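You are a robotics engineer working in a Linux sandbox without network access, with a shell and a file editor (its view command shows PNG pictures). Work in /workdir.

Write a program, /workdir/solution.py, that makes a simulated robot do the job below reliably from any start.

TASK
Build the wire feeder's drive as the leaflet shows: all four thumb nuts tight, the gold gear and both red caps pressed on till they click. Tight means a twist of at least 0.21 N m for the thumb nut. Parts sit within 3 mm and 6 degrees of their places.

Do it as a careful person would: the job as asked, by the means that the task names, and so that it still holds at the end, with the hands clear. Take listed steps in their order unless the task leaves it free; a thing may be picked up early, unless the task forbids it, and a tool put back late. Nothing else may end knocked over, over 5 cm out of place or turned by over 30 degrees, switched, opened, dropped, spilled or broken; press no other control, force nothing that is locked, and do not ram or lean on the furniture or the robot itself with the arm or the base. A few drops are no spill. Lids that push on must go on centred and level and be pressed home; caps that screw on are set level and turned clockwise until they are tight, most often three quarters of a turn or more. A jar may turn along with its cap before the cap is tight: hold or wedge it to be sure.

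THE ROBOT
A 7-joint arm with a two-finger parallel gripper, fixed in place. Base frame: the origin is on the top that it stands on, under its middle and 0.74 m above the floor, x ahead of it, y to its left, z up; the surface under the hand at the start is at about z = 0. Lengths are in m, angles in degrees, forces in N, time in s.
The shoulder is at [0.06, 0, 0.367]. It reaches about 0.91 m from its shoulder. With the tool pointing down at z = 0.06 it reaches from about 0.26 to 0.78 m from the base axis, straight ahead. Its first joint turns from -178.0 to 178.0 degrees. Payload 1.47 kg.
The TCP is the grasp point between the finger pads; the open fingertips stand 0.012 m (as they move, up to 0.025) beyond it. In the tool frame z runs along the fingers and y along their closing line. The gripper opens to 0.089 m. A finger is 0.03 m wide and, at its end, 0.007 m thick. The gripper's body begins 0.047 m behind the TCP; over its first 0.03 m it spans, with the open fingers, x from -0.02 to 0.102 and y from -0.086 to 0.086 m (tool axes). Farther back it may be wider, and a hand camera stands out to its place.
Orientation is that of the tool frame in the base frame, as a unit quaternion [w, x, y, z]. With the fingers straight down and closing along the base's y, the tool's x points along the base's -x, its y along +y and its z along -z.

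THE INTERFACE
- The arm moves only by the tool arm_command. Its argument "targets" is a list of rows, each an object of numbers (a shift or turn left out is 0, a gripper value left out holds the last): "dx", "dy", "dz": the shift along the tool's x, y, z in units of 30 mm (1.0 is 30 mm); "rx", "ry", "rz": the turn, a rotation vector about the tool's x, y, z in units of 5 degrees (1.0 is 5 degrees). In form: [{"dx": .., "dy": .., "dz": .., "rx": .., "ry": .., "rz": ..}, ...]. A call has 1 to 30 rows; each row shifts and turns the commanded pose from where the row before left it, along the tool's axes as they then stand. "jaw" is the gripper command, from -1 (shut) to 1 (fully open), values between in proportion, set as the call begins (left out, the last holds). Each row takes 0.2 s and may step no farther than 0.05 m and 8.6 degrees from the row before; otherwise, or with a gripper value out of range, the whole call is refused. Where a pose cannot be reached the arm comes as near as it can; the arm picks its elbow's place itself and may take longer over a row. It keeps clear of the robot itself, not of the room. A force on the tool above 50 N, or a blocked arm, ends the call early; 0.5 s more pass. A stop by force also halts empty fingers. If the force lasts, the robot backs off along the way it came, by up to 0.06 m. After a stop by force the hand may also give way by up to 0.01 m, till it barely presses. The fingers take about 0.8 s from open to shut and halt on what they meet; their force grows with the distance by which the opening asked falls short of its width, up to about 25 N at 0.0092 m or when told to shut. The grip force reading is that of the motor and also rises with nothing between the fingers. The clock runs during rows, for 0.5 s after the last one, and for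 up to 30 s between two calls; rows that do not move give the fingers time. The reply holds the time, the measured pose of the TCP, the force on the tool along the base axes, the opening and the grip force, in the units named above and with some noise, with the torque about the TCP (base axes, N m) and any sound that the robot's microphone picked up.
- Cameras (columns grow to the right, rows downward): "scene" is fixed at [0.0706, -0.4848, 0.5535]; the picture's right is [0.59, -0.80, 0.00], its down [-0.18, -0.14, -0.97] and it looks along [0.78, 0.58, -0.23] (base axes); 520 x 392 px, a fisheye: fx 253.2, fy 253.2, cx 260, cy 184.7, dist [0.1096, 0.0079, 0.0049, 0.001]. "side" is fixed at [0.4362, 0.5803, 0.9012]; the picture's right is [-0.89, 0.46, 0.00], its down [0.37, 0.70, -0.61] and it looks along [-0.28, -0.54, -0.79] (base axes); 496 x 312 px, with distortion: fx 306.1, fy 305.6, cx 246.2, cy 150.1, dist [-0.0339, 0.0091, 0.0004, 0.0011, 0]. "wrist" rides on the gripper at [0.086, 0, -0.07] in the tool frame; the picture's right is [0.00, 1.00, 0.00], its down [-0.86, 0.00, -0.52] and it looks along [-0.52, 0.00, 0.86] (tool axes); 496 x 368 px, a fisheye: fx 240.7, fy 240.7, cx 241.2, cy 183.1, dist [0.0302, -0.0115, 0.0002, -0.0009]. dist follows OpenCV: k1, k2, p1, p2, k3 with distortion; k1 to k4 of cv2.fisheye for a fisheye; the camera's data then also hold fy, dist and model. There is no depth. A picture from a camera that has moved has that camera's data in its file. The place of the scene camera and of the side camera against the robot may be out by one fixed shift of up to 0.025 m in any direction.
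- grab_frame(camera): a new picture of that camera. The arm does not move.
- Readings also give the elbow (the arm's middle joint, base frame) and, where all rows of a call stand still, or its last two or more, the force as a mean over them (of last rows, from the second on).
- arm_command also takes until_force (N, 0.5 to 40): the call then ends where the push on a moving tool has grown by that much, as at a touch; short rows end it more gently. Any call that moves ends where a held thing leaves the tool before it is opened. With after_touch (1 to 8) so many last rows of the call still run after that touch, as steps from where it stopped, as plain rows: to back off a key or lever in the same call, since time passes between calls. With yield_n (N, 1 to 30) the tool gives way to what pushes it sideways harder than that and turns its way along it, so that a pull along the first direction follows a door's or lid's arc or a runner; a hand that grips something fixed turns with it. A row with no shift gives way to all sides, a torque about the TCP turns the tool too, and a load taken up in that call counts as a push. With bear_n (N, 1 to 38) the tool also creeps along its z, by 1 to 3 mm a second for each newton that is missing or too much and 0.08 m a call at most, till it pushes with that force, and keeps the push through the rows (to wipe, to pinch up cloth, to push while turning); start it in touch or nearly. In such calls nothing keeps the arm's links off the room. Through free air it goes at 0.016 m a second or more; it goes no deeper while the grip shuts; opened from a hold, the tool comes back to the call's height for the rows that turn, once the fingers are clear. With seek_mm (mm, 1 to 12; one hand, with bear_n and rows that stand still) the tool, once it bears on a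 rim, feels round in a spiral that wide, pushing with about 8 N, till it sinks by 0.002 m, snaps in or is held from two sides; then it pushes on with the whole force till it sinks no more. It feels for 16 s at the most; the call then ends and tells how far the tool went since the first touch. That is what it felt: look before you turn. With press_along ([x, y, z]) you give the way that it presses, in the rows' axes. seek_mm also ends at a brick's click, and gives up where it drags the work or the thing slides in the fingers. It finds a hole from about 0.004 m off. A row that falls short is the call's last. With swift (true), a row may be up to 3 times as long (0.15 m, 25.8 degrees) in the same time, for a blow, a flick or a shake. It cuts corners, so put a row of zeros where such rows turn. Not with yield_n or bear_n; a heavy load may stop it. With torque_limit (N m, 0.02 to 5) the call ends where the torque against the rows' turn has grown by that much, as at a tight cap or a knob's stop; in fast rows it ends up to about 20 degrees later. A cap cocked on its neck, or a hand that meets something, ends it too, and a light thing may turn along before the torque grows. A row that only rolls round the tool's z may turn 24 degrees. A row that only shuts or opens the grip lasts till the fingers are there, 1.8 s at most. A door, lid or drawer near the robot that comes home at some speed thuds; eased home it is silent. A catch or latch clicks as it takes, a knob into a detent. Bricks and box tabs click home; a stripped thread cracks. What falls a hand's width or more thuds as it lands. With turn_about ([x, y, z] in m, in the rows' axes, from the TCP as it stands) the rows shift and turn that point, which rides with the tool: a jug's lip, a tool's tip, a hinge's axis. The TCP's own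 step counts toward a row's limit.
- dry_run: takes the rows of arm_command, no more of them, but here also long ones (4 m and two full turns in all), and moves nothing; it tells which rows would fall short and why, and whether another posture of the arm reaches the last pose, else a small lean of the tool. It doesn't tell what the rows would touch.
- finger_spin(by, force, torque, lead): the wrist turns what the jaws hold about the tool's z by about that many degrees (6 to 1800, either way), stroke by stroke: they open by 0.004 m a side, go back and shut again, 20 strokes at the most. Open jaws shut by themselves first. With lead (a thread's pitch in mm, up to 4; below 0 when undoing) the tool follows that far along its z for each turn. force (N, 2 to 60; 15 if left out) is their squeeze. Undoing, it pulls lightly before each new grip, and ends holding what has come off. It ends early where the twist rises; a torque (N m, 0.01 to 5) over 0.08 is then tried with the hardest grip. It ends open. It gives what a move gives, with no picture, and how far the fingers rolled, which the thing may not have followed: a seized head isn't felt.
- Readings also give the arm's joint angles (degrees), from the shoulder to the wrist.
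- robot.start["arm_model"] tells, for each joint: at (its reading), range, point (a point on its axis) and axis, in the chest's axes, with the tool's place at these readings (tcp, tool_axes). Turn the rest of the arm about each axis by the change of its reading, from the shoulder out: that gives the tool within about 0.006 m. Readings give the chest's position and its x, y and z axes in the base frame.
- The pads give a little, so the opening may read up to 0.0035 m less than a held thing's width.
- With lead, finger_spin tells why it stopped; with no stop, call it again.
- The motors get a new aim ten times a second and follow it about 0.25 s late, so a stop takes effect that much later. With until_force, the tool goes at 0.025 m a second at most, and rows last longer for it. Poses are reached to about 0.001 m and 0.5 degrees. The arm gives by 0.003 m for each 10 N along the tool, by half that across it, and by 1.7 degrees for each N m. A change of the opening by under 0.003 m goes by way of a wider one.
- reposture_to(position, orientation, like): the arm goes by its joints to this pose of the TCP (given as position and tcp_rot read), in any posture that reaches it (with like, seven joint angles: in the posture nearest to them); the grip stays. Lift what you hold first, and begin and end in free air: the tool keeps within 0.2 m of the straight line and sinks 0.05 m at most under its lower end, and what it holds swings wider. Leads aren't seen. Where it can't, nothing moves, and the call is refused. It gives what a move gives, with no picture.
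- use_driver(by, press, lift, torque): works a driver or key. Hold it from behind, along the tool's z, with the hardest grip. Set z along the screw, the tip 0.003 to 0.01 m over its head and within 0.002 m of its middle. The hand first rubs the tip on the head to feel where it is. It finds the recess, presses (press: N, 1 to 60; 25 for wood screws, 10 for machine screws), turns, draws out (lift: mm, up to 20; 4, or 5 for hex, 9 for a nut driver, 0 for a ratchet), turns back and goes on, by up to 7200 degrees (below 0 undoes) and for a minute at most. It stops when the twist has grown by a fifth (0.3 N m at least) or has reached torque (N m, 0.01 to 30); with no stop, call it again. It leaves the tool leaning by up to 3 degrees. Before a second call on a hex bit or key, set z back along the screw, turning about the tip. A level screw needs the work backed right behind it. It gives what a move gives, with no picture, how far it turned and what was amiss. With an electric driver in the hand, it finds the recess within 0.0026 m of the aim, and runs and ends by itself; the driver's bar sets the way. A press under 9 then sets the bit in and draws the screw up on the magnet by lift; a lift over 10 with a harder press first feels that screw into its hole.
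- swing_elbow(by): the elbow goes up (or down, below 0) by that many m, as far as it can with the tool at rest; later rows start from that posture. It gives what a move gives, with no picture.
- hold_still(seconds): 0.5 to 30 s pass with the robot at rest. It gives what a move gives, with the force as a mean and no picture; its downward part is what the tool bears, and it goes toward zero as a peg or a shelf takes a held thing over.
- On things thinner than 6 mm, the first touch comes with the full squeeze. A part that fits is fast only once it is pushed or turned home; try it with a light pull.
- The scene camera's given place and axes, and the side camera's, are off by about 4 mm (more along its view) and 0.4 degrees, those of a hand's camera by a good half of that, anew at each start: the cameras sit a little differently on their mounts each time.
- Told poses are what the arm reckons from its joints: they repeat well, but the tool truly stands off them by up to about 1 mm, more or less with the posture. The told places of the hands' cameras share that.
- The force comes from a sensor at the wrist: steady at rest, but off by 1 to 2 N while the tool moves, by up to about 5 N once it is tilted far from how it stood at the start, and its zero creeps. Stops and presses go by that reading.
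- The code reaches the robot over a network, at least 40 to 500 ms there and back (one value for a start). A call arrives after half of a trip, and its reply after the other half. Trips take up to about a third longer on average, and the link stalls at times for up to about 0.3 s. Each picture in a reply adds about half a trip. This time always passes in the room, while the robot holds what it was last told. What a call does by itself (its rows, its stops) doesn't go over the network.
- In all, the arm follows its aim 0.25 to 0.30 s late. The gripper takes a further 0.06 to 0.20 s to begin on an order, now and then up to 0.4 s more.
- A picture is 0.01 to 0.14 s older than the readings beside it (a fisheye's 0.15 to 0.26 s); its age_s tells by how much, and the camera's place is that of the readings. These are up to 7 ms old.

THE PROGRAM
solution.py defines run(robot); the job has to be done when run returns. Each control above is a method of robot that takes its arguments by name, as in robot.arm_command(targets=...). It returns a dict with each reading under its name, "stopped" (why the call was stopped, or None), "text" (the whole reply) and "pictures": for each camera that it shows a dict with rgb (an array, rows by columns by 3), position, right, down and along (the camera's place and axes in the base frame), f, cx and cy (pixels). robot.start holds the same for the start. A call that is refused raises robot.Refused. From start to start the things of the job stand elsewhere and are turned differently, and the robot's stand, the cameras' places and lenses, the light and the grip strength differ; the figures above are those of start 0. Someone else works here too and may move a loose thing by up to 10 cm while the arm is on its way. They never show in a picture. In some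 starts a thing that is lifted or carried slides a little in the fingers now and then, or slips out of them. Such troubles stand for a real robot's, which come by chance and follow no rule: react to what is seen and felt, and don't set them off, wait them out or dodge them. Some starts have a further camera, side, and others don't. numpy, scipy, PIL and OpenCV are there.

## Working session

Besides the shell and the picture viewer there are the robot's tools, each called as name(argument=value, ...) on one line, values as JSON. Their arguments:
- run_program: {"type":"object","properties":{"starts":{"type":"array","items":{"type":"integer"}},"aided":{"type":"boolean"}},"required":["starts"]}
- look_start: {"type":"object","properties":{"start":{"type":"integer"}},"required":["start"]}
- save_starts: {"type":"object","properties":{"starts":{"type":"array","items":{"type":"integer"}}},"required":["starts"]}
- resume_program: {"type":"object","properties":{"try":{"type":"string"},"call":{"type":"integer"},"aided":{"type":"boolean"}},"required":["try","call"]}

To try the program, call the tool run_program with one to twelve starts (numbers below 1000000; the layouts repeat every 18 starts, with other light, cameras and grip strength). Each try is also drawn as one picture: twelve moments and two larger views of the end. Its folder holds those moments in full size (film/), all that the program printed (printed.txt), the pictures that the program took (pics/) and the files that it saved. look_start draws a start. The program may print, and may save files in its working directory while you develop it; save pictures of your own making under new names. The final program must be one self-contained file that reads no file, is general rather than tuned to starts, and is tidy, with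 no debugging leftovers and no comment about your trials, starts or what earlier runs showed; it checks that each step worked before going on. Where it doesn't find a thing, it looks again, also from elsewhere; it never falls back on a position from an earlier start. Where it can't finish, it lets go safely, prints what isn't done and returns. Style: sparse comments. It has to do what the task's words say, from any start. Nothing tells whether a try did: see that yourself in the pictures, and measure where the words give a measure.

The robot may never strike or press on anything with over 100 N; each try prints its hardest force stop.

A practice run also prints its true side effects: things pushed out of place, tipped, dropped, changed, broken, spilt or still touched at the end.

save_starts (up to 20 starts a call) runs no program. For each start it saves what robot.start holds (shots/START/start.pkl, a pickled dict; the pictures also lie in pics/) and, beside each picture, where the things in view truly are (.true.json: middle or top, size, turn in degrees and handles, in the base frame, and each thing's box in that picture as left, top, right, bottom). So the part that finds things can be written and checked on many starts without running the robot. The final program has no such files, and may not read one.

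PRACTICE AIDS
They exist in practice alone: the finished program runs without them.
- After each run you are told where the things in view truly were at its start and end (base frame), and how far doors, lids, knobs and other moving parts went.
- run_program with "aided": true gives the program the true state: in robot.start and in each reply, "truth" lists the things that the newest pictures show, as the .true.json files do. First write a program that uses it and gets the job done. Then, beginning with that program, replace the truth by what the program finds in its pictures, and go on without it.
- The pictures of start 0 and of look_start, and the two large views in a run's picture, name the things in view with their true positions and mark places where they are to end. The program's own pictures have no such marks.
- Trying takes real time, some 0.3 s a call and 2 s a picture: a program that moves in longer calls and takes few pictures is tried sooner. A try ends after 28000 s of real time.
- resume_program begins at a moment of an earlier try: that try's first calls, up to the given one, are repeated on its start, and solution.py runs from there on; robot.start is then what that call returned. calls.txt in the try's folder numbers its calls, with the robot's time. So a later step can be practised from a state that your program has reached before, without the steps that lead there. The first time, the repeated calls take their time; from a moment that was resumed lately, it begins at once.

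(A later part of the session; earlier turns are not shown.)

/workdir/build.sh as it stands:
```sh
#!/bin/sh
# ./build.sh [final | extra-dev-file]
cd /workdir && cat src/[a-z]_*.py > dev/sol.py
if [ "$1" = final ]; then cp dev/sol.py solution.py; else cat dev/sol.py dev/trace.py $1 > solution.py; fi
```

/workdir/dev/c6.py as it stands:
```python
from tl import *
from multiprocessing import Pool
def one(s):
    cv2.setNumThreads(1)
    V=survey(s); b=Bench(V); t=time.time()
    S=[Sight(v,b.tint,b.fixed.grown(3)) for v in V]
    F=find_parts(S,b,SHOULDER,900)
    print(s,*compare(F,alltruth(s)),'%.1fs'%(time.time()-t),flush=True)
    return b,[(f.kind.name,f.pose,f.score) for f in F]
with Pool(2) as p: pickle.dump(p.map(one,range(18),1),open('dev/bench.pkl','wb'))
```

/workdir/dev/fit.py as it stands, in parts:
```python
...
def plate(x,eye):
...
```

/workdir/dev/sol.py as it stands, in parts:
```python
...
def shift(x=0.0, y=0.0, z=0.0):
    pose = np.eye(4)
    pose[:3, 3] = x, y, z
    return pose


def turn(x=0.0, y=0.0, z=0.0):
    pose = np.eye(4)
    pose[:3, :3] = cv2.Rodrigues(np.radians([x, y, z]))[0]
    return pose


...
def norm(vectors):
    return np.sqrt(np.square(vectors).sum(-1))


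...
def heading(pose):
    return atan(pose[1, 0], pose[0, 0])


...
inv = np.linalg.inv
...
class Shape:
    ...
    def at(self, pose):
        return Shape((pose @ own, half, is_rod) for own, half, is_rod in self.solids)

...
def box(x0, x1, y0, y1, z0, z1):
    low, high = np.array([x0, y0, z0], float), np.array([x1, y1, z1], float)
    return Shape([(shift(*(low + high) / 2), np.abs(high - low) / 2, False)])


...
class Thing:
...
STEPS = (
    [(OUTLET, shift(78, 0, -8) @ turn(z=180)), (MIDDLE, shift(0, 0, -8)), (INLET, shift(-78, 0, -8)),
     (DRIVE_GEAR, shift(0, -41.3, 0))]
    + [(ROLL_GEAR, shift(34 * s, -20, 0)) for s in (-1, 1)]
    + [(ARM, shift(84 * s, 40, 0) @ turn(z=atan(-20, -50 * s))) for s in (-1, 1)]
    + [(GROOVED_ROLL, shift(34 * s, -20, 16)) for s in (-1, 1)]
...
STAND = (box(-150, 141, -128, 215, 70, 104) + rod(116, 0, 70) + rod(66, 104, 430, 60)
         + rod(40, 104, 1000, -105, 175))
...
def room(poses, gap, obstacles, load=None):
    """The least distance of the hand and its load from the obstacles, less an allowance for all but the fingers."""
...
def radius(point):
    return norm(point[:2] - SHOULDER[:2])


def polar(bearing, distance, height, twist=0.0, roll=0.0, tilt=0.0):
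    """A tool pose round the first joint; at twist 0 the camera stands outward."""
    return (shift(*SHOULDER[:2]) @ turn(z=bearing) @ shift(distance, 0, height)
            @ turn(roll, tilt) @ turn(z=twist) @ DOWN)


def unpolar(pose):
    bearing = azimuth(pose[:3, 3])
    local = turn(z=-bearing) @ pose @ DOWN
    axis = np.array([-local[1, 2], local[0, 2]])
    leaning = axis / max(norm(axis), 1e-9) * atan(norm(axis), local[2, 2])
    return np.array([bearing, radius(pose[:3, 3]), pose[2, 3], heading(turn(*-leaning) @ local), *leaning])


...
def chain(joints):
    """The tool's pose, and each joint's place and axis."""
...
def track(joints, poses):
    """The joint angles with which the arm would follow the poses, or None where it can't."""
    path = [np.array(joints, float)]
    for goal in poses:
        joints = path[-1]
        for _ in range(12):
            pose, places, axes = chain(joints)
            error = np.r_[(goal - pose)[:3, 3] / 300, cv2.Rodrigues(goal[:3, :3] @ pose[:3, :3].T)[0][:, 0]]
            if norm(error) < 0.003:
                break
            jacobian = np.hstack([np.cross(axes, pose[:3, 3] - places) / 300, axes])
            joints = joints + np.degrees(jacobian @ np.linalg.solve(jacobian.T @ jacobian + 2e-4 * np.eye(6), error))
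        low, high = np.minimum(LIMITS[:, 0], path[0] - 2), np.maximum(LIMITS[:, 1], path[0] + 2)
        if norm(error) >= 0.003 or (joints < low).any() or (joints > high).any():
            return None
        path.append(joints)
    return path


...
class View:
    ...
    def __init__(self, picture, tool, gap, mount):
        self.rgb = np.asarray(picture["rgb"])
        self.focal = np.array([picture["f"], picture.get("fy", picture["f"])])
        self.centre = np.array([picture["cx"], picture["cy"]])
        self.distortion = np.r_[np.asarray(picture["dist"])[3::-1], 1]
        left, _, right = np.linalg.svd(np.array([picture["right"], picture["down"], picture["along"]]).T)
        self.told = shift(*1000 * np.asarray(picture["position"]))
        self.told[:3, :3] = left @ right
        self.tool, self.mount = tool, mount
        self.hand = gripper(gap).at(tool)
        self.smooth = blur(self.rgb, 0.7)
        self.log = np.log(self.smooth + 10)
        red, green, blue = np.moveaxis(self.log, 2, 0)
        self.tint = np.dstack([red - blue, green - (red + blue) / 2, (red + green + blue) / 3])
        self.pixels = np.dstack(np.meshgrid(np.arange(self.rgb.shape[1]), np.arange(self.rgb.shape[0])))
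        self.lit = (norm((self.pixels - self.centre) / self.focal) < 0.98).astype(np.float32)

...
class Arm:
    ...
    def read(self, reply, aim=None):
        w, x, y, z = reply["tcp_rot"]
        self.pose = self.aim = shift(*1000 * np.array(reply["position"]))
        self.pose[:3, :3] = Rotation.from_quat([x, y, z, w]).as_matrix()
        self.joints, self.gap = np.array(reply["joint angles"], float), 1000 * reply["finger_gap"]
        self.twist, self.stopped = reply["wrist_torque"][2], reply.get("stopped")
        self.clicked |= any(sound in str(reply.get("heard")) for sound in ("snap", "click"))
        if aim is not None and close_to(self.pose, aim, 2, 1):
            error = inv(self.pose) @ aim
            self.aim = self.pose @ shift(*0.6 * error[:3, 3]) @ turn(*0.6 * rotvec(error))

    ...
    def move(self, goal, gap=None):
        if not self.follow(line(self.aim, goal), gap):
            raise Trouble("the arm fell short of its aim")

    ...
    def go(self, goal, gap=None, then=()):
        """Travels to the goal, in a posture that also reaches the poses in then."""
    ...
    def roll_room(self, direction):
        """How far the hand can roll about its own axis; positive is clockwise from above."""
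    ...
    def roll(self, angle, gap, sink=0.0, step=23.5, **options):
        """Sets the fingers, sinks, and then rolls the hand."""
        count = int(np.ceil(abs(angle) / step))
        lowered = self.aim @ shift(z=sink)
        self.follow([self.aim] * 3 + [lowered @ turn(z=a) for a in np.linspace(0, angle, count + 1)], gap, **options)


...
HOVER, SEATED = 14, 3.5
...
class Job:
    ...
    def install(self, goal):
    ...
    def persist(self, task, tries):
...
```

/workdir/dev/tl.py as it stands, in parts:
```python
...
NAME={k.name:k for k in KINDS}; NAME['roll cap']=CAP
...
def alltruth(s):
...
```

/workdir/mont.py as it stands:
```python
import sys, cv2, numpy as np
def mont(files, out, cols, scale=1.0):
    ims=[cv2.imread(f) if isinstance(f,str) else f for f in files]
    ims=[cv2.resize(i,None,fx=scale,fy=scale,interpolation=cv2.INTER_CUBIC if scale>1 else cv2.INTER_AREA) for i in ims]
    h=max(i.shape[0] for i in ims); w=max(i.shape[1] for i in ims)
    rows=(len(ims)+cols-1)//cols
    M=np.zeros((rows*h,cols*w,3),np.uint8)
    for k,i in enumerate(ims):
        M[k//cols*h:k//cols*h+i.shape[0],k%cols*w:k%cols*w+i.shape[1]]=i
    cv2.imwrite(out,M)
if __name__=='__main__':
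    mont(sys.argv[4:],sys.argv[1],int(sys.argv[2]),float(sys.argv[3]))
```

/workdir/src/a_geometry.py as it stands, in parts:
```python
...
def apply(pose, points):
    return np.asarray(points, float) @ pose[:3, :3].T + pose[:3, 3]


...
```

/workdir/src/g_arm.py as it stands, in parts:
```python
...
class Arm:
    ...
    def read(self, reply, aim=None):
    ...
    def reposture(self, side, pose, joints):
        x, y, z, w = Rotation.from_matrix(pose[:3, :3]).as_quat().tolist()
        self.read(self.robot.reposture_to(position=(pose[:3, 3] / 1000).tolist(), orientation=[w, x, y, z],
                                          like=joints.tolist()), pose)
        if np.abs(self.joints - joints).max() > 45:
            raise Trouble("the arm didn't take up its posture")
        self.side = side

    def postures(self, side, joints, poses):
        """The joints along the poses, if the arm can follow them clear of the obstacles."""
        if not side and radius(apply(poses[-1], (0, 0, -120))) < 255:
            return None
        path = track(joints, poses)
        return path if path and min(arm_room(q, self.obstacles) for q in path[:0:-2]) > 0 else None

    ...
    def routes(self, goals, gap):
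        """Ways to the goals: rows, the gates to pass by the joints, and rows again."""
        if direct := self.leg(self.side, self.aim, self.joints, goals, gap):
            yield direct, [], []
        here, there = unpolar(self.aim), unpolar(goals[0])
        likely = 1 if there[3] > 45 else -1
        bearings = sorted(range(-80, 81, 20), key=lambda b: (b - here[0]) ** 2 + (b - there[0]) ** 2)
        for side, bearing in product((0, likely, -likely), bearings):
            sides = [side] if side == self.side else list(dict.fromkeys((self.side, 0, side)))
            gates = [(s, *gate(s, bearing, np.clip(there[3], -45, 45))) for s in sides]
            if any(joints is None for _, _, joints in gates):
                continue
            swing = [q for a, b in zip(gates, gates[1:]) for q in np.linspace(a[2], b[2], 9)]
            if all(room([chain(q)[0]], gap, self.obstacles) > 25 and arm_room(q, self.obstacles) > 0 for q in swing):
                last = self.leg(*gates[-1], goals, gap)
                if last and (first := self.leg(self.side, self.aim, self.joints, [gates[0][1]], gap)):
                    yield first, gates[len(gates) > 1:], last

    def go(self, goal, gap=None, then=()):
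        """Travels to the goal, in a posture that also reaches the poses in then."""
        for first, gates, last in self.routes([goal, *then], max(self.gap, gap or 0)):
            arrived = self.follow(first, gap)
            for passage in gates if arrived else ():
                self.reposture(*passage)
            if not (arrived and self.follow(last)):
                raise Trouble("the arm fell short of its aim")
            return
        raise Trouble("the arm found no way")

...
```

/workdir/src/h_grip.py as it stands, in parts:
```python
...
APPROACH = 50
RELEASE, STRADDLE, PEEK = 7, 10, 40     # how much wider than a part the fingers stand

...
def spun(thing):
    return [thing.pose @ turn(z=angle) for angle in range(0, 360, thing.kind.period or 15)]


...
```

```bash
cd /workdir && OPENBLAS_NUM_THREADS=1 python3 dev/c6.py > /tmp/c6.txt; cat > dev/mock.py <<'E'
from tl import *
import sol,traceback
from multiprocessing import Pool
np.set_printoptions(precision=0)
B=pickle.load(open('dev/bench.pkl','rb'))
class Robot:
    class Refused(Exception): pass
    def __init__(s):
        s.aim=polar(0,400,300); s.q=track([0,-5,0,115,0,70,0],[s.aim])[-1]; s.gap=88.8; s.t=0; s.w=0; s.rep=0; s.start=s.reply()
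    def reply(s):
        x,y,z,w=Rotation.from_matrix(s.aim[:3,:3]).as_quat()
        return {'position':s.aim[:3,3]/1000,'tcp_rot':[w,x,y,z],'joint angles':s.q,'finger_gap':s.gap/1000,'wrist_torque':[0,0,0],'force':[0,0,0],'stopped':None,'text':''}
    def arm_command(s,targets,jaw=None,**k):
        assert 1<=len(targets)<=30
        if jaw is not None: s.gap=max((jaw+1)*44.4,s.w)
        for r in targets:
            d=np.array([r['dx'],r['dy'],r['dz']])*30; a=np.array([r['rx'],r['ry'],r['rz']])*5
            assert norm(d)<50 and norm(a)<(8.6 if d.any() or a[:2].any() else 24),r
            s.aim=s.aim@shift(*d)@turn(*a); p=track(s.q,[s.aim]); s.t+=0.2
            if p is None: raise Exception(f'cannot follow {unpolar(s.aim)} {s.q}')
            s.q=p[-1]
        s.t+=0.7; return s.reply()
    def reposture_to(s,position,orientation,like):
        P=np.array([chain(q)[0][:3,3] for q in np.linspace(s.q,like,15)])
        sink=min(P[0,2],P[-1,2])-P[:,2].min(); dev=norm(P-np.linspace(P[0],P[-1],15)).max()
        if sink>15 or dev>190: s.log.append(f'   reposture sink {sink:.0f} dev {dev:.0f} {s.q} {np.array(like)}')
        s.q=np.array(like); s.aim=chain(s.q)[0]; s.t+=4; s.rep+=1; return s.reply()
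def one(n):
    cv2.setNumThreads(1)
    r=Robot(); job=Job(r); arm=job.arm; b=job.bench=B[n][0]; log=r.log=[]
    T=alltruth(n); job.loose=T+[t for t in (Thing(NAME[a],p,s) for a,p,s in B[n][1]) if t.score>.5 and min(norm(t.middle-o.middle) for o in T)>25]
    arm.obstacles=STAND+b.tall; arm.ground=box(-999,999,-999,999,-99,40)+box(-115,115,-82,126,-99,45).at(b.plate)
    job.look=lambda c,reach:[t for t in job.loose if norm(t.middle-c)<reach]
    bg=job.best_grip
    def best_grip(t,seats):
        g=bg(t,seats); r.w=g.width if g else 0
        if not g or g.seat is None: log.append(f'   {t.kind.name} r={radius(t.middle):.0f} {t.middle} '+(f'slanted {unpolar(g.tool)}' if g else 'NO GRIP'))
        return g
    job.best_grip=best_grip
    def line_up(seat):
        goal=seat@inv(arm.load.pose); arm.go(shift(z=arm.load.kind.travel+HOVER)@goal,then=[goal]); 
        if len(sys.argv)>1: log.append(f'{arm.load.kind.name} {unpolar(goal)[:4]} {arm.joints} room {room([goal],arm.width+7,job.standing):.1f} yaw {heading(inv(b.plate)@goal):.0f} t={r.t:.0f}')
        return goal
    job.line_up=line_up; job.insert=arm.move; S=[]
    def screw(g): arm.move(g); S.append(arm.roll_room(1)-arm.roll_room(-1)); arm.roll(arm.roll_room(1),0); arm.roll(-90,0)
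    job.screw=screw; sol.print=lambda *a:log.append('   '+' '.join(a)); t0=time.process_time()
    try:
        for kind,place in STEPS:
            if not any(t.kind is kind for t in job.loose): log.append('   (none known) '+kind.name); job.built.append(Thing(kind,b.plate@place)); continue
            if not job.persist(lambda _:job.install(Thing(kind,b.plate@place)),3): log.append('   FAILED '+kind.name); job.built.append(Thing(kind,b.plate@place)); arm.load=None
    except Exception: log.append(traceback.format_exc()[-700:])
    return '\n'.join([f'layout {n} sim {r.t:.0f} cpu {time.process_time()-t0:.0f} repostures {r.rep} strokes {S}']+list(dict.fromkeys(log)))
with Pool(2) as p:
    for o in p.imap(one,[int(a) for a in sys.argv[1:]] or range(18)): print(o,flush=True)
E
OPENBLAS_NUM_THREADS=1 timeout 500 python3 dev/mock.py 0 5
```

```text
layout 0 sim 307 cpu 3 repostures 5 strokes [210, 220, 330, 360]
   reposture sink 23 dev 179 [-19. -26. -25. 170. -19.  36.  58.] [-106.   63.  103.  129.  119.  -82.  -71.]
outlet guide [-17. 207.  85. -73.] [-88.  46.  88. 163. 104. -48. -22.] room 3.5 yaw -0 t=14
middle guide [  5. 198.  85. -95.] [-67.  38.  90. 164. 108. -41.  -2.] room 14.0 yaw -0 t=30
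inlet guide [  26.  219.   85. -116.] [-39.  29.  81. 158. 120. -33.   6.] room 3.5 yaw -0 t=42
drive gear [  7. 157.  85. -36.] [-75.  45. 102. 173. 109. -46. -55.] room 8.6 yaw 60 t=56
roll gear [ 16. 184.  89. -46.] [-70.  37. 106. 164. 123. -44. -63.] room 5.7 yaw 60 t=67
roll gear [ -5. 178.  89. -39.] [-96.  29. 110. 163. 132. -38. -78.] room 3.7 yaw 45 t=79
   pressure arm r=215 [173. 183.  19.] slanted [ 58. 218.  31. -20.  14.  38.]
pressure arm [ 23. 255.  75.  46.] [  92.   59.  -87.  153. -102.  -62.   54.] room 1.8 yaw 158 t=117
pressure arm [-15. 244.  75. 127.] [  54.   45.  -86.  154. -110.  -49.  -23.] room 1.8 yaw -158 t=134
grooved roll [ 16. 184.  88. -46.] [  94.   67.  -96.  168. -101.  -68.  135.] room -0.1 yaw 60 t=147
grooved roll [ -5. 178.  88.  36.] [  75.   52. -100.  169. -108.  -54.   58.] room -0.1 yaw 120 t=161
thumb nut [ 16. 184. 102.  59.] [  98.   39. -101.  166. -117.  -43.   43.] room 3.0 yaw 165 t=174
thumb nut [ -5. 178. 102.  36.] [  77.   41. -102.  167. -115.  -45.   64.] room 4.0 yaw 120 t=192
thumb nut [ 24. 258.  90.  37.] [ 35. -10. -14. 172.  -8.  19. -32.] room 3.6 yaw 150 t=217
   reposture sink 24 dev 186 [-10. -28. -36. 169. -27.  38.  18.] [-106.   63.  103.  129.  119.  -82. -117.]
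thumb nut [-15. 247.  90.   1.] [-85.  59.  87. 155. 102. -61. -99.] room 4.0 yaw 75 t=241
pressure roll [ 13. 229.  88. -13.] [-59.  69.  91. 159.  99. -71. -82.] room 3.3 yaw 90 t=262
pressure roll [ -4. 224.  88.   5.] [-77.  69.  91. 160.  99. -70. -98.] room 3.3 yaw 90 t=277
red cap [ 14. 223. 102. -43.] [-60.  61.  92. 160. 102. -64. -53.] room 3.6 yaw 60 t=290
red cap [ -4. 218. 102. -25.] [-78.  63.  93. 161. 102. -65. -69.] room 3.6 yaw 60 t=304
layout 5 sim 340 cpu 8 repostures 6 strokes [370, 360, 380, 350]
outlet guide [  59.  388.   85. -149.] [ 44.  12.  15. 146.  -8.  22. 155.] room 3.5 yaw -0 t=12
middle guide [ 64. 457.  85.  26.] [ 18.  30.  45. 129. -39.  35.   2.] room 14.0 yaw 180 t=26
inlet guide [  68.  528.   85. -158.] [  11.   60.   67.  110.  -66.   60. -162.] room 3.5 yaw -0 t=41
drive gear [ 69. 440.  85.   6.] [ 19.  26.  49. 133. -36.  34.  20.] room 5.3 yaw 165 t=58
roll gear [ 68. 480.  89.   7.] [ 20.  29.  50. 125. -34.  41.  17.] room 3.9 yaw 165 t=68
roll gear [ 65. 417.  89.  -5.] [  14.   71.   82.  112.  105.  -76. -117.] room 4.3 yaw 150 t=87
pressure arm [ 64. 546.  75.   4.] [  37.   82.   77.   63.  103.  -82. -150.] room 1.8 yaw 158 t=98
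   pressure arm r=757 [403. 675.  19.] slanted [ 63. 755.  34. -62.  -8. -17.]
pressure arm [ 55. 407.  75.  57.] [ 19.  15.  34. 142. -19.  27. -44.] room 1.8 yaw -158 t=131
grooved roll [ 68. 480.  88.  82.] [ 26.  28.  42. 125. -32.  38. -60.] room -0.1 yaw -120 t=144
grooved roll [ 65. 417.  88. -35.] [ 14.  73.  81. 113. 103. -75. -86.] room -0.1 yaw 120 t=166
thumb nut [ 68. 480. 102. -38.] [ 63.  21.   5. 126.  -3.  33.  41.] room 2.3 yaw 120 t=184
thumb nut [ 65. 417. 102.  -5.] [ 58.  12.   6. 140.  -3.  28.   7.] room 4.0 yaw 150 t=201
   thumb nut r=798 [315. 756.   8.] slanted [ 71. 798.  31.   6.   3. -30.]
thumb nut [ 64. 550.  90.  -4.] [ 58.  33.   7. 110.  -6.  38.   8.] room 3.6 yaw 150 t=232
   reposture sink 23 dev 177 [ 57. -26. -21. 170. -16.  36.   9.] [ -26.   63.  103.  129.  119.  -82. -118.]
thumb nut [ 54. 405.  90.   6.] [   2.   75.   81.  117.  100.  -76. -124.] room 3.6 yaw 150 t=258
pressure roll [ 63. 499.  88. -63.] [ 26.  78.  78.  86. 103. -79. -71.] room 3.3 yaw 90 t=279
   pressure roll r=754 [201. 741.   6.] slanted [ 79. 759.  29. -11.  -3. -15.]
   reposture sink 29 dev 171 [  16.   69.  105.  130.  115.  -88. -101.] [ 80. -24.  -0. 170.  -0.  34.  11.]
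   pressure roll r=754 [201. 741.   6.] slanted [ 79. 759.  29.   4.   1. -15.]
pressure roll [ 59. 439.  88. -59.] [ 74.  16. -14. 135.   8.  29.  53.] room 3.3 yaw 90 t=311
red cap [ 64. 496. 102.  11.] [ 63.  23.   1. 123.  -1.  34. -11.] room 3.6 yaw 165 t=323
red cap [ 60. 436. 102.  15.] [ 62.  15.  -2. 136.   1.  29. -16.] room 3.6 yaw 165 t=337
```

```bash
cd /workdir && python3 - <<'E'
p='src/g_arm.py'; s=open(p).read()
s=s.replace('''        if not side and radius(apply(poses[-1], (0, 0, -120))) < 255:
            return None
''','''        distance = radius(apply(poses[-1], (0, 0, -120)))
        if distance > 480 if side else distance < 255:
            return None
''')
s=s.replace("yield first, gates[len(gates) > 1:], last","yield first, gates, last")
s=s.replace('''            for passage in gates if arrived else ():
                self.reposture(*passage)
''','''            for side, pose, joints in gates:
                if arrived and np.abs(self.joints - joints).max() > 15:
                    self.reposture(side, pose, joints)
''')
open(p,'w').write(s)
p='src/h_grip.py'; s=open(p).read()
s=s.replace("= 7, 10, 40","= 6, 10, 40").replace("thing.kind.period or 15","thing.kind.period or 10")
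open(p,'w').write(s)
E
./build.sh; OPENBLAS_NUM_THREADS=1 timeout 550 python3 dev/mock.py
```

```text
layout 0 sim 253 cpu 3 repostures 7 strokes [220, 220, 330, 360]
   reposture sink 18 dev 167 [-40. -24.  -0. 170.  -0.  34.  45.] [-106.   63.  103.  129.  119.  -82.  -71.]
   pressure arm r=215 [173. 183.  19.] slanted [ 58. 218.  31. -20.  14.  38.]
   reposture sink 18 dev 167 [-40. -24.  -0. 170.  -0.  34.   4.] [-106.   63.  103.  129.  119.  -82. -112.]
ow([self.aim] * 3 + [lowered @ turn(z=a) for a in np.linspace(0, angle, count + 1)], gap, **options)
    ~~~~~~~~~~~^^^^^^^^^^^^^^^^^^^^^^^^^^^^^^^^^^^^^^^^^^^^^^^^^^^^^^^^^^^^^^^^^^^^^^^^^^^^^^^^^^^^^^^^^^^^^^^^^^
  File "/workdir/dev/sol.py", line 850, in follow
    self.read(self.robot.arm_command(targets=rows, **options), batch[-1])
              ~~~~~~~~~~~~~~~~~~~~~~^^^^^^^^^^^^^^^^^^^^^^^^^
  File "/workdir/dev/mock.py", line 20, in arm_command
    if p is None: raise Exception(f'cannot follow {unpolar(s.aim)} {s.q}')
                  ^^^^^^^^^^^^^^^^^^^^^^^^^^^^^^^^^^^^^^^^^^^^^^^^^^^^^^^^
Exception: cannot follow [-15. 247.  90.  66.  -0.  -0.] [-63.  25.  61. 150. 125. -27. 154.]

layout 1 sim 212 cpu 2 repostures 11 strokes [360]
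   reposture sink 18 dev 167 [-40. -24.  -0. 170.  -0.  34. -45.] [  26.   63. -103.  129. -119.  -82.   71.]
   reposture sink 18 dev 167 [  0. -24.   0. 170.   0.  34.  -5.] [ -66.   63.  103.  129.  119.  -82. -121.]
   reposture sink 18 dev 167 [-46.  63. 103. 129. 119. -82. -71.] [ 20. -24.   0. 170.   0.  34.  45.]
   reposture sink 18 dev 167 [  0. -24.   0. 170.   0.  34.  45.] [-66.  63. 103. 129. 119. -82. -71.]
ow([self.aim] * 3 + [lowered @ turn(z=a) for a in np.linspace(0, angle, count + 1)], gap, **options)
    ~~~~~~~~~~~^^^^^^^^^^^^^^^^^^^^^^^^^^^^^^^^^^^^^^^^^^^^^^^^^^^^^^^^^^^^^^^^^^^^^^^^^^^^^^^^^^^^^^^^^^^^^^^^^^
  File "/workdir/dev/sol.py", line 850, in follow
    self.read(self.robot.arm_command(targets=rows, **options), batch[-1])
              ~~~~~~~~~~~~~~~~~~~~~~^^^^^^^^^^^^^^^^^^^^^^^^^
  File "/workdir/dev/mock.py", line 20, in arm_command
    if p is None: raise Exception(f'cannot follow {unpolar(s.aim)} {s.q}')
                  ^^^^^^^^^^^^^^^^^^^^^^^^^^^^^^^^^^^^^^^^^^^^^^^^^^^^^^^^
Exception: cannot follow [ -6. 253. 102.  71.  -0.  -0.] [-62.  30.  70. 150. 122. -33. 152.]

layout 2 sim 328 cpu 3 repostures 11 strokes [370, 370, 350, 330]
   reposture sink 18 dev 167 [-20. -24.  -0. 170.  -0.  34. -45.] [  46.   63. -103.  129. -119.  -82.   71.]
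   reposture sink 29 dev 171 [  44.   70. -105.  130. -115.  -88.  157.] [-20. -24.  -0. 170.  -0.  34.  45.]
   reposture sink 18 dev 167 [-20. -24.  -0. 170.  -0.  34.   0.] [ -86.   63.  103.  129.  119.  -82. -116.]
   reposture sink 32 dev 172 [-104.   72.  105.  130.  114.  -90.  -83.] [-40. -24.  -0. 170.  -0.  34.  28.]
   reposture sink 18 dev 167 [-40. -24.  -0. 170.  -0.  34.  28.] [  26.   63. -103.  129. -119.  -82.  144.]
   reposture sink 18 dev 167 [  66.   63. -103.  129. -119.  -82.   71.] [  0. -24.   0. 170.   0.  34. -45.]
   reposture sink 18 dev 167 [-40. -24.  -0. 170.  -0.  34.  -0.] [-106.   63.  103.  129.  119.  -82. -116.]
layout 3 sim 193 cpu 3 repostures 6 strokes [410]
   reposture sink 19 dev 168 [ -3. -24.   3. 170.   2.  34. -47.] [  66.   63. -103.  129. -119.  -82.   71.]
   middle guide r=343 [394.  78.  20.] NO GRIP
   reposture sink 18 dev 167 [-60. -24.  -0. 170.  -0.  34.  35.] [   6.   63. -103.  129. -119.  -82.  151.]
   Trying again: the arm found no way.
   reposture sink 18 dev 167 [-80. -24.   0. 170.   0.  34.  45.] [-146.   63.  103.  129.  119.  -82.  -71.]
ow([self.aim] * 3 + [lowered @ turn(z=a) for a in np.linspace(0, angle, count + 1)], gap, **options)
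    ~~~~~~~~~~~^^^^^^^^^^^^^^^^^^^^^^^^^^^^^^^^^^^^^^^^^^^^^^^^^^^^^^^^^^^^^^^^^^^^^^^^^^^^^^^^^^^^^^^^^^^^^^^^^^
  File "/workdir/dev/sol.py", line 850, in follow
    self.read(self.robot.arm_command(targets=rows, **options), batch[-1])
              ~~~~~~~~~~~~~~~~~~~~~~^^^^^^^^^^^^^^^^^^^^^^^^^
  File "/workdir/dev/mock.py", line 20, in arm_command
    if p is None: raise Exception(f'cannot follow {unpolar(s.aim)} {s.q}')
                  ^^^^^^^^^^^^^^^^^^^^^^^^^^^^^^^^^^^^^^^^^^^^^^^^^^^^^^^^
Exception: cannot follow [ 21. 233. 102.  80.  -0.  -0.] [  3.  13.  22. 147. 166. -21.  94.]

layout 4 sim 189 cpu 2 repostures 7 strokes [400]
   reposture sink 21 dev 172 [-12. -25. -10. 170.  -8.  35.  50.] [-86.  63. 103. 129. 119. -82. -71.]
   reposture sink 18 dev 167 [ 60. -24.   0. 170.   0.  34.  45.] [ -6.  63. 103. 129. 119. -82. -71.]
   reposture sink 80 dev 202 [-21. -22.   1. 151.   1.  51.  44.] [-86.  63. 103. 129. 119. -82. -71.]
ow([self.aim] * 3 + [lowered @ turn(z=a) for a in np.linspace(0, angle, count + 1)], gap, **options)
    ~~~~~~~~~~~^^^^^^^^^^^^^^^^^^^^^^^^^^^^^^^^^^^^^^^^^^^^^^^^^^^^^^^^^^^^^^^^^^^^^^^^^^^^^^^^^^^^^^^^^^^^^^^^^^
  File "/workdir/dev/sol.py", line 850, in follow
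    self.read(self.robot.arm_command(targets=rows, **options), batch[-1])
              ~~~~~~~~~~~~~~~~~~~~~~^^^^^^^^^^^^^^^^^^^^^^^^^
  File "/workdir/dev/mock.py", line 20, in arm_command
    if p is None: raise Exception(f'cannot follow {unpolar(s.aim)} {s.q}')
                  ^^^^^^^^^^^^^^^^^^^^^^^^^^^^^^^^^^^^^^^^^^^^^^^^^^^^^^^^
Exception: cannot follow [ 40. 236. 102.  30.  -0.   0.] [ 22.  14.  23. 147. 166. -21. 144.]

layout 5 sim 344 cpu 7 repostures 8 strokes [370, 360, 370, 350]
   reposture sink 18 dev 167 [ 60. -24.   0. 170.   0.  34.  17.] [ -6.  63. 103. 129. 119. -82. -99.]
   pressure arm r=757 [403. 675.  19.] slanted [ 63. 755.  34. -62.  -8. -17.]
   reposture sink 17 dev 166 [ 18. -24.   2. 170.   2.  34.   3.] [ -46.   63.  103.  129.  119.  -82. -112.]
   reposture sink 17 dev 167 [ -6.  62. 102. 129. 119. -82. -80.] [ 60. -24.   0. 170.   0.  34.  36.]
   thumb nut r=798 [315. 756.   8.] slanted [ 71. 798.  31.   6.   3. -30.]
   reposture sink 18 dev 167 [ 40. -24.   0. 170.   0.  34.   3.] [ -26.   63.  103.  129.  119.  -82. -113.]
   reposture sink 17 dev 167 [-26.  63. 103. 129. 119. -82. -71.] [ 40. -24.   0. 170.   0.  34.  45.]
   pressure roll r=754 [201. 741.   6.] slanted [ 79. 759.  29.   4.   1. -15.]
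layout 6 sim 324 cpu 4 repostures 5 strokes [360, 370, 360, 350]
   drive gear r=733 [575. 521.  12.] slanted [ 45. 738.  29.  -5.  -1. -15.]
   pressure arm r=165 [208. -74.  19.] slanted [-28. 162.  30.  44. -10.  11.]
   reposture sink 18 dev 167 [  0. -24.   0. 170.   0.  34. -41.] [ -66.   63.  103.  129.  119.  -82. -157.]
   pressure arm r=790 [732. 415.  19.] slanted [ 31. 786.  34. -53. -18. -27.]
   reposture sink 17 dev 166 [-21. -24.   1. 170.   1.  34.   4.] [ -86.   63.  103.  129.  119.  -82. -111.]
layout 7 sim 345 cpu 4 repostures 14 strokes [360, 220, 340]
   reposture sink 22 dev 173 [ -9. -25. -13. 170. -10.  35.  52.] [-86.  63. 103. 129. 119. -82. -71.]
   reposture sink 33 dev 173 [  -4.   72.  106.  130.  114.  -90. -156.] [ 60. -24.   0. 170.   0.  34. -45.]
   reposture sink 21 dev 173 [ 50. -25. -12. 170.  -9.  35.  51.] [-26.  63. 103. 129. 119. -82. -71.]
   reposture sink 15 dev 164 [ -5. -25.   6. 170.   4.  35.  32.] [-66.  63. 103. 129. 119. -82. -80.]
   pressure arm r=361 [397. 130.  19.] slanted [ 21. 361.  19.   5.  -0.  -0.]
   reposture sink 23 dev 169 [ -45.   66.  104.  129.  117.  -85. -159.] [ 20. -24.   0. 170.   0.  34. -45.]
   reposture sink 18 dev 167 [ 20. -24.   0. 170.   0.  34. -45.] [  86.   63. -103.  129. -119.  -82.   71.]
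   reposture sink 18 dev 167 [ 106.   63. -103.  129. -119.  -82.   73.] [ 40. -24.   0. 170.   0.  34. -43.]
   reposture sink 16 dev 165 [ 44. -25.  -5. 170.  -4.  35. -42.] [ 106.   63. -103.  129. -119.  -82.   71.]
   reposture sink 17 dev 166 [ 58. -24.   2. 170.   2.  34. -40.] [  -6.   63.  103.  129.  119.  -82. -155.]
   reposture sink 19 dev 167 [-26.  64. 103. 129. 118. -83. -72.] [ 40. -24.   0. 170.   0.  34.  43.]
   (none known) thumb nut
   reposture sink 18 dev 167 [ 40. -24.   0. 170.   0.  34.  21.] [-26.  63. 103. 129. 119. -82. -95.]
layout 8 sim 190 cpu 5 repostures 7 strokes [410]
   reposture sink 18 dev 167 [-80. -24.   0. 170.   0.  34.  45.] [-146.   63.  103.  129.  119.  -82.  -71.]
   reposture sink 18 dev 167 [-66.  63. 103. 129. 119. -82. -78.] [  0. -24.   0. 170.   0.  34.  38.]
   pressure arm r=200 [ 160. -173.   19.] slanted [-60. 204.  28. 106.  56.  24.]
   Trying again: the arm found no way.
   Setting it down failed: the arm found no way.
   FAILED pressure arm
   reposture sink 23 dev 169 [-105.   66.  104.  129.  117.  -85.  -72.] [-40. -24.  -0. 170.  -0.  34.  42.]
   reposture sink 16 dev 165 [-63. -25.   4. 170.   3.  34. -21.] [-126.   63.  103.  129.  119.  -82. -135.]
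ow([self.aim] * 3 + [lowered @ turn(z=a) for a in np.linspace(0, angle, count + 1)], gap, **options)
    ~~~~~~~~~~~^^^^^^^^^^^^^^^^^^^^^^^^^^^^^^^^^^^^^^^^^^^^^^^^^^^^^^^^^^^^^^^^^^^^^^^^^^^^^^^^^^^^^^^^^^^^^^^^^^
  File "/workdir/dev/sol.py", line 850, in follow
    self.read(self.robot.arm_command(targets=rows, **options), batch[-1])
              ~~~~~~~~~~~~~~~~~~~~~~^^^^^^^^^^^^^^^^^^^^^^^^^
  File "/workdir/dev/mock.py", line 20, in arm_command
    if p is None: raise Exception(f'cannot follow {unpolar(s.aim)} {s.q}')
                  ^^^^^^^^^^^^^^^^^^^^^^^^^^^^^^^^^^^^^^^^^^^^^^^^^^^^^^^^
Exception: cannot follow [-16. 221. 102.  44.  -0.   0.] [-36.  12.  24. 150. 166. -20. 129.]

layout 9 sim 190 cpu 3 repostures 6 strokes [400]
   reposture sink 18 dev 167 [-80. -24.   0. 170.   0.  34. -45.] [ -14.   63. -103.  129. -119.  -82.   71.]
   Trying again: the arm found no way.
   FAILED pressure arm
   reposture sink 18 dev 167 [  66.   63. -103.  129. -119.  -82.   75.] [  0. -24.   0. 170.   0.  34. -41.]
   reposture sink 18 dev 167 [-20. -24.  -0. 170.  -0.  34. -33.] [ -86.   63.  103.  129.  119.  -82. -149.]
lf.let_go(APPROACH)
    ~~~~~~~~~~~^^^^^^^^^^
  File "/workdir/dev/sol.py", line 1228, in let_go
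    arm.follow(line(arm.aim, arm.aim @ shift(z=-retreat)))
    ~~~~~~~~~~^^^^^^^^^^^^^^^^^^^^^^^^^^^^^^^^^^^^^^^^^^^^
  File "/workdir/dev/sol.py", line 850, in follow
    self.read(self.robot.arm_command(targets=rows, **options), batch[-1])
              ~~~~~~~~~~~~~~~~~~~~~~^^^^^^^^^^^^^^^^^^^^^^^^^
  File "/workdir/dev/mock.py", line 20, in arm_command
    if p is None: raise Exception(f'cannot follow {unpolar(s.aim)} {s.q}')
                  ^^^^^^^^^^^^^^^^^^^^^^^^^^^^^^^^^^^^^^^^^^^^^^^^^^^^^^^^
Exception: cannot follow [-29. 203. 152. 124.   0.  -0.] [-88.   7.  65. 153. 165. -24.  76.]

layout 10 sim 233 cpu 3 repostures 11 strokes [400]
   reposture sink 18 dev 167 [-60. -24.  -0. 170.  -0.  34.  41.] [   6.   63. -103.  129. -119.  -82.  156.]
   reposture sink 18 dev 167 [  66.   63. -103.  129. -119.  -82.   71.] [  0. -24.   0. 170.   0.  34. -45.]
   reposture sink 18 dev 167 [  0. -24.   0. 170.   0.  34.  -4.] [ -66.   63.  103.  129.  119.  -82. -120.]
   pressure arm r=167 [ 128. -152.   19.] slanted [ -67.  166.   31. -163.   -4.   46.]
   reposture sink 18 dev 167 [-40. -24.  -0. 170.  -0.  34.  45.] [-106.   63.  103.  129.  119.  -82.  -71.]
ow([self.aim] * 3 + [lowered @ turn(z=a) for a in np.linspace(0, angle, count + 1)], gap, **options)
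    ~~~~~~~~~~~^^^^^^^^^^^^^^^^^^^^^^^^^^^^^^^^^^^^^^^^^^^^^^^^^^^^^^^^^^^^^^^^^^^^^^^^^^^^^^^^^^^^^^^^^^^^^^^^^^
  File "/workdir/dev/sol.py", line 850, in follow
    self.read(self.robot.arm_command(targets=rows, **options), batch[-1])
              ~~~~~~~~~~~~~~~~~~~~~~^^^^^^^^^^^^^^^^^^^^^^^^^
  File "/workdir/dev/mock.py", line 20, in arm_command
    if p is None: raise Exception(f'cannot follow {unpolar(s.aim)} {s.q}')
                  ^^^^^^^^^^^^^^^^^^^^^^^^^^^^^^^^^^^^^^^^^^^^^^^^^^^^^^^^
Exception: cannot follow [ -6. 248. 102.  31.  -0.  -0.] [-31.  16.  31. 145. 159. -23. 151.]

layout 11 sim 198 cpu 2 repostures 8 strokes [370]
   reposture sink 18 dev 167 [  0. -24.   0. 170.   0.  34.  -5.] [ -66.   63.  103.  129.  119.  -82. -121.]
   reposture sink 18 dev 167 [ -6.  63. 103. 129. 119. -82. -76.] [ 60. -24.   0. 170.   0.  34.  40.]
ow([self.aim] * 3 + [lowered @ turn(z=a) for a in np.linspace(0, angle, count + 1)], gap, **options)
    ~~~~~~~~~~~^^^^^^^^^^^^^^^^^^^^^^^^^^^^^^^^^^^^^^^^^^^^^^^^^^^^^^^^^^^^^^^^^^^^^^^^^^^^^^^^^^^^^^^^^^^^^^^^^^
  File "/workdir/dev/sol.py", line 850, in follow
    self.read(self.robot.arm_command(targets=rows, **options), batch[-1])
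              ~~~~~~~~~~~~~~~~~~~~~~^^^^^^^^^^^^^^^^^^^^^^^^^
  File "/workdir/dev/mock.py", line 20, in arm_command
    if p is None: raise Exception(f'cannot follow {unpolar(s.aim)} {s.q}')
                  ^^^^^^^^^^^^^^^^^^^^^^^^^^^^^^^^^^^^^^^^^^^^^^^^^^^^^^^^
Exception: cannot follow [ 54. 307. 102.  46.   0.  -0.] [ 20.  27.  44. 134. 142. -31. 151.]

layout 12 sim 290 cpu 3 repostures 5 strokes [350, 330, 380, 360]
   inlet guide r=750 [ 81. 750.  20.] slanted [ 88. 761.  36. -16.  -4. -14.]
   reposture sink 18 dev 167 [ 20. -24.   0. 170.   0.  34.   4.] [ -46.   63.  103.  129.  119.  -82. -112.]
   reposture sink 29 dev 171 [  -4.   69.  105.  130.  115.  -88. -106.] [ 60. -24.   0. 170.   0.  34.   6.]
layout 13 sim 286 cpu 2 repostures 10 strokes [390, 390, 360, 340]
   reposture sink 18 dev 168 [-19. -25.  -2. 170.  -1.  35.  46.] [-86.  63. 103. 129. 119. -82. -71.]
   reposture sink 91 dev 146 [-143.   31.  135.  168.  -35.   40.   69.] [  0. -24.   0. 170.   0.  34.  45.]
   reposture sink 18 dev 167 [ 20. -24.   0. 170.   0.  34.  -5.] [ -46.   63.  103.  129.  119.  -82. -121.]
   reposture sink 18 dev 168 [  1. -24.  -1. 170.  -1.  34.  36.] [-66.  63. 103. 129. 119. -82. -80.]
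   reposture sink 18 dev 167 [-60. -24.  -0. 170.  -0.  34.   6.] [-126.   63.  103.  129.  119.  -82. -110.]
ow([self.aim] * 3 + [lowered @ turn(z=a) for a in np.linspace(0, angle, count + 1)], gap, **options)
    ~~~~~~~~~~~^^^^^^^^^^^^^^^^^^^^^^^^^^^^^^^^^^^^^^^^^^^^^^^^^^^^^^^^^^^^^^^^^^^^^^^^^^^^^^^^^^^^^^^^^^^^^^^^^^
  File "/workdir/dev/sol.py", line 850, in follow
    self.read(self.robot.arm_command(targets=rows, **options), batch[-1])
              ~~~~~~~~~~~~~~~~~~~~~~^^^^^^^^^^^^^^^^^^^^^^^^^
  File "/workdir/dev/mock.py", line 20, in arm_command
    if p is None: raise Exception(f'cannot follow {unpolar(s.aim)} {s.q}')
                  ^^^^^^^^^^^^^^^^^^^^^^^^^^^^^^^^^^^^^^^^^^^^^^^^^^^^^^^^
Exception: cannot follow [-25. 274.  90.  80.  -0.  -0.] [-80.  39.  70. 147. 112. -40. 150.]

layout 14 sim 191 cpu 2 repostures 7 strokes [410]
   reposture sink 18 dev 167 [-60. -24.  -0. 170.  -0.  34. -45.] [   6.   63. -103.  129. -119.  -82.   71.]
   reposture sink 24 dev 169 [  45.   66. -104.  129. -117.  -85.  159.] [-20. -24.  -0. 170.  -0.  34.  45.]
   reposture sink 18 dev 167 [  0. -24.   0. 170.   0.  34.  45.] [-66.  63. 103. 129. 119. -82. -71.]
   reposture sink 21 dev 168 [-105.   65.  103.  129.  118.  -84.  -70.] [-40. -24.  -0. 170.  -0.  34.  45.]
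ow([self.aim] * 3 + [lowered @ turn(z=a) for a in np.linspace(0, angle, count + 1)], gap, **options)
    ~~~~~~~~~~~^^^^^^^^^^^^^^^^^^^^^^^^^^^^^^^^^^^^^^^^^^^^^^^^^^^^^^^^^^^^^^^^^^^^^^^^^^^^^^^^^^^^^^^^^^^^^^^^^^
  File "/workdir/dev/sol.py", line 850, in follow
    self.read(self.robot.arm_command(targets=rows, **options), batch[-1])
              ~~~~~~~~~~~~~~~~~~~~~~^^^^^^^^^^^^^^^^^^^^^^^^^
  File "/workdir/dev/mock.py", line 20, in arm_command
    if p is None: raise Exception(f'cannot follow {unpolar(s.aim)} {s.q}')
                  ^^^^^^^^^^^^^^^^^^^^^^^^^^^^^^^^^^^^^^^^^^^^^^^^^^^^^^^^
Exception: cannot follow [-16. 224. 102.  68.  -0.  -0.] [-36.  12.  24. 149. 166. -21. 107.]

layout 15 sim 395 cpu 6 repostures 10 strokes [360, 360, 370, 370]
   middle guide r=164 [184. 107.  20.] slanted [ 37. 158.  35.  -1.  24.  15.]
   reposture sink 18 dev 167 [ 40. -24.   0. 170.   0.  34.  -5.] [ -26.   63.  103.  129.  119.  -82. -121.]
   middle guide r=164 [184. 107.  20.] slanted [ 39. 163.  37. 177.  13.  30.]
   reposture sink 24 dev 188 [-13. -34.  51. 149.  31.  58.  11.] [-26.  63. 103. 129. 119. -82. -80.]
   reposture sink 18 dev 167 [-26.  63. 103. 129. 119. -82. -80.] [ 40. -24.   0. 170.   0.  34.  36.]
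   pressure arm r=238 [161. 215.  19.] slanted [ 66. 236.  32. 146.   8.  31.]
   reposture sink 18 dev 167 [ 60. -24.   0. 170.   0.  34.  45.] [ -6.  63. 103. 129. 119. -82. -71.]
   pressure arm r=774 [714. 414.  19.] slanted [ 32. 778.  24.  14.   7. -29.]
   reposture sink 32 dev 172 [ -44.   71.  105.  130.  114.  -89. -125.] [ 20. -24.   0. 170.   0.  34. -14.]
   reposture sink 18 dev 167 [ 40. -24.   0. 170.   0.  34.   8.] [ -26.   63.  103.  129.  119.  -82. -108.]
   reposture sink 20 dev 168 [-25.  64. 103. 129. 118. -83. -71.] [ 40. -24.   0. 170.   0.  34.  44.]
   thumb nut r=722 [757. 189.   8.] slanted [ 15. 727.  30.  -0.  -0. -15.]
layout 16 sim 230 cpu 3 repostures 12 strokes [390]
   reposture sink 18 dev 167 [-60. -24.  -0. 170.  -0.  34.  45.] [-126.   63.  103.  129.  119.  -82.  -71.]
   reposture sink 33 dev 172 [ -24.   72.  106.  130.  114.  -90. -156.] [ 40. -24.   0. 170.   0.  34. -45.]
   reposture sink 18 dev 167 [  0. -24.   0. 170.   0.  34.  45.] [-66.  63. 103. 129. 119. -82. -71.]
   reposture sink 32 dev 172 [ -24.   71.  105.  130.  114.  -89. -156.] [ 40. -24.   0. 170.   0.  34. -45.]
   reposture sink 18 dev 167 [ 40. -24.   0. 170.   0.  34. -45.] [ 106.   63. -103.  129. -119.  -82.   71.]
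   Trying again: the arm found no way.
   reposture sink 22 dev 168 [  45.   65. -103.  129. -118.  -84.   70.] [-20. -24.  -0. 170.  -0.  34. -45.]
   reposture sink 18 dev 167 [-20. -24.  -0. 170.  -0.  34.  45.] [-86.  63. 103. 129. 119. -82. -71.]
ow([self.aim] * 3 + [lowered @ turn(z=a) for a in np.linspace(0, angle, count + 1)], gap, **options)
    ~~~~~~~~~~~^^^^^^^^^^^^^^^^^^^^^^^^^^^^^^^^^^^^^^^^^^^^^^^^^^^^^^^^^^^^^^^^^^^^^^^^^^^^^^^^^^^^^^^^^^^^^^^^^^
  File "/workdir/dev/sol.py", line 850, in follow
    self.read(self.robot.arm_command(targets=rows, **options), batch[-1])
              ~~~~~~~~~~~~~~~~~~~~~~^^^^^^^^^^^^^^^^^^^^^^^^^
  File "/workdir/dev/mock.py", line 20, in arm_command
    if p is None: raise Exception(f'cannot follow {unpolar(s.aim)} {s.q}')
                  ^^^^^^^^^^^^^^^^^^^^^^^^^^^^^^^^^^^^^^^^^^^^^^^^^^^^^^^^
Exception: cannot follow [ -7. 254. 102.  32.  -0.  -0.] [-31.  17.  31. 144. 158. -23. 151.]

layout 17 sim 285 cpu 10 repostures 11 strokes [400, 230, 340]
   reposture sink 20 dev 171 [ 13. -25.   8. 170.   6.  35. -49.] [  86.   63. -103.  129. -119.  -82.   71.]
   reposture sink 18 dev 167 [ 106.   63. -103.  129. -119.  -82.   79.] [ 40. -24.   0. 170.   0.  34. -37.]
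   reposture sink 16 dev 165 [ 57. -25.   4. 170.   3.  34. -46.] [  -6.   63.  103.  129.  119.  -82. -160.]
   reposture sink 18 dev 167 [-20. -24.  -0. 170.  -0.  34. -45.] [  46.   63. -103.  129. -119.  -82.   71.]
   reposture sink 29 dev 171 [ 104.   69. -105.  130. -115.  -88.   90.] [ 40. -24.   0. 170.   0.  34. -22.]
   reposture sink 20 dev 170 [ 35. -25.   6. 170.   5.  35. -48.] [ 106.   63. -103.  129. -119.  -82.   71.]
   reposture sink 19 dev 169 [ 44. -25.  -5. 170.  -4.  35. -42.] [ -26.   63.  103.  129.  119.  -82. -160.]
   Trying again: the arm found no way.
   FAILED thumb nut
   pressure roll r=346 [362. 168.   6.] NO GRIP
   Trying again: the pressure roll can't be gripped where it lies.
   FAILED pressure roll
```

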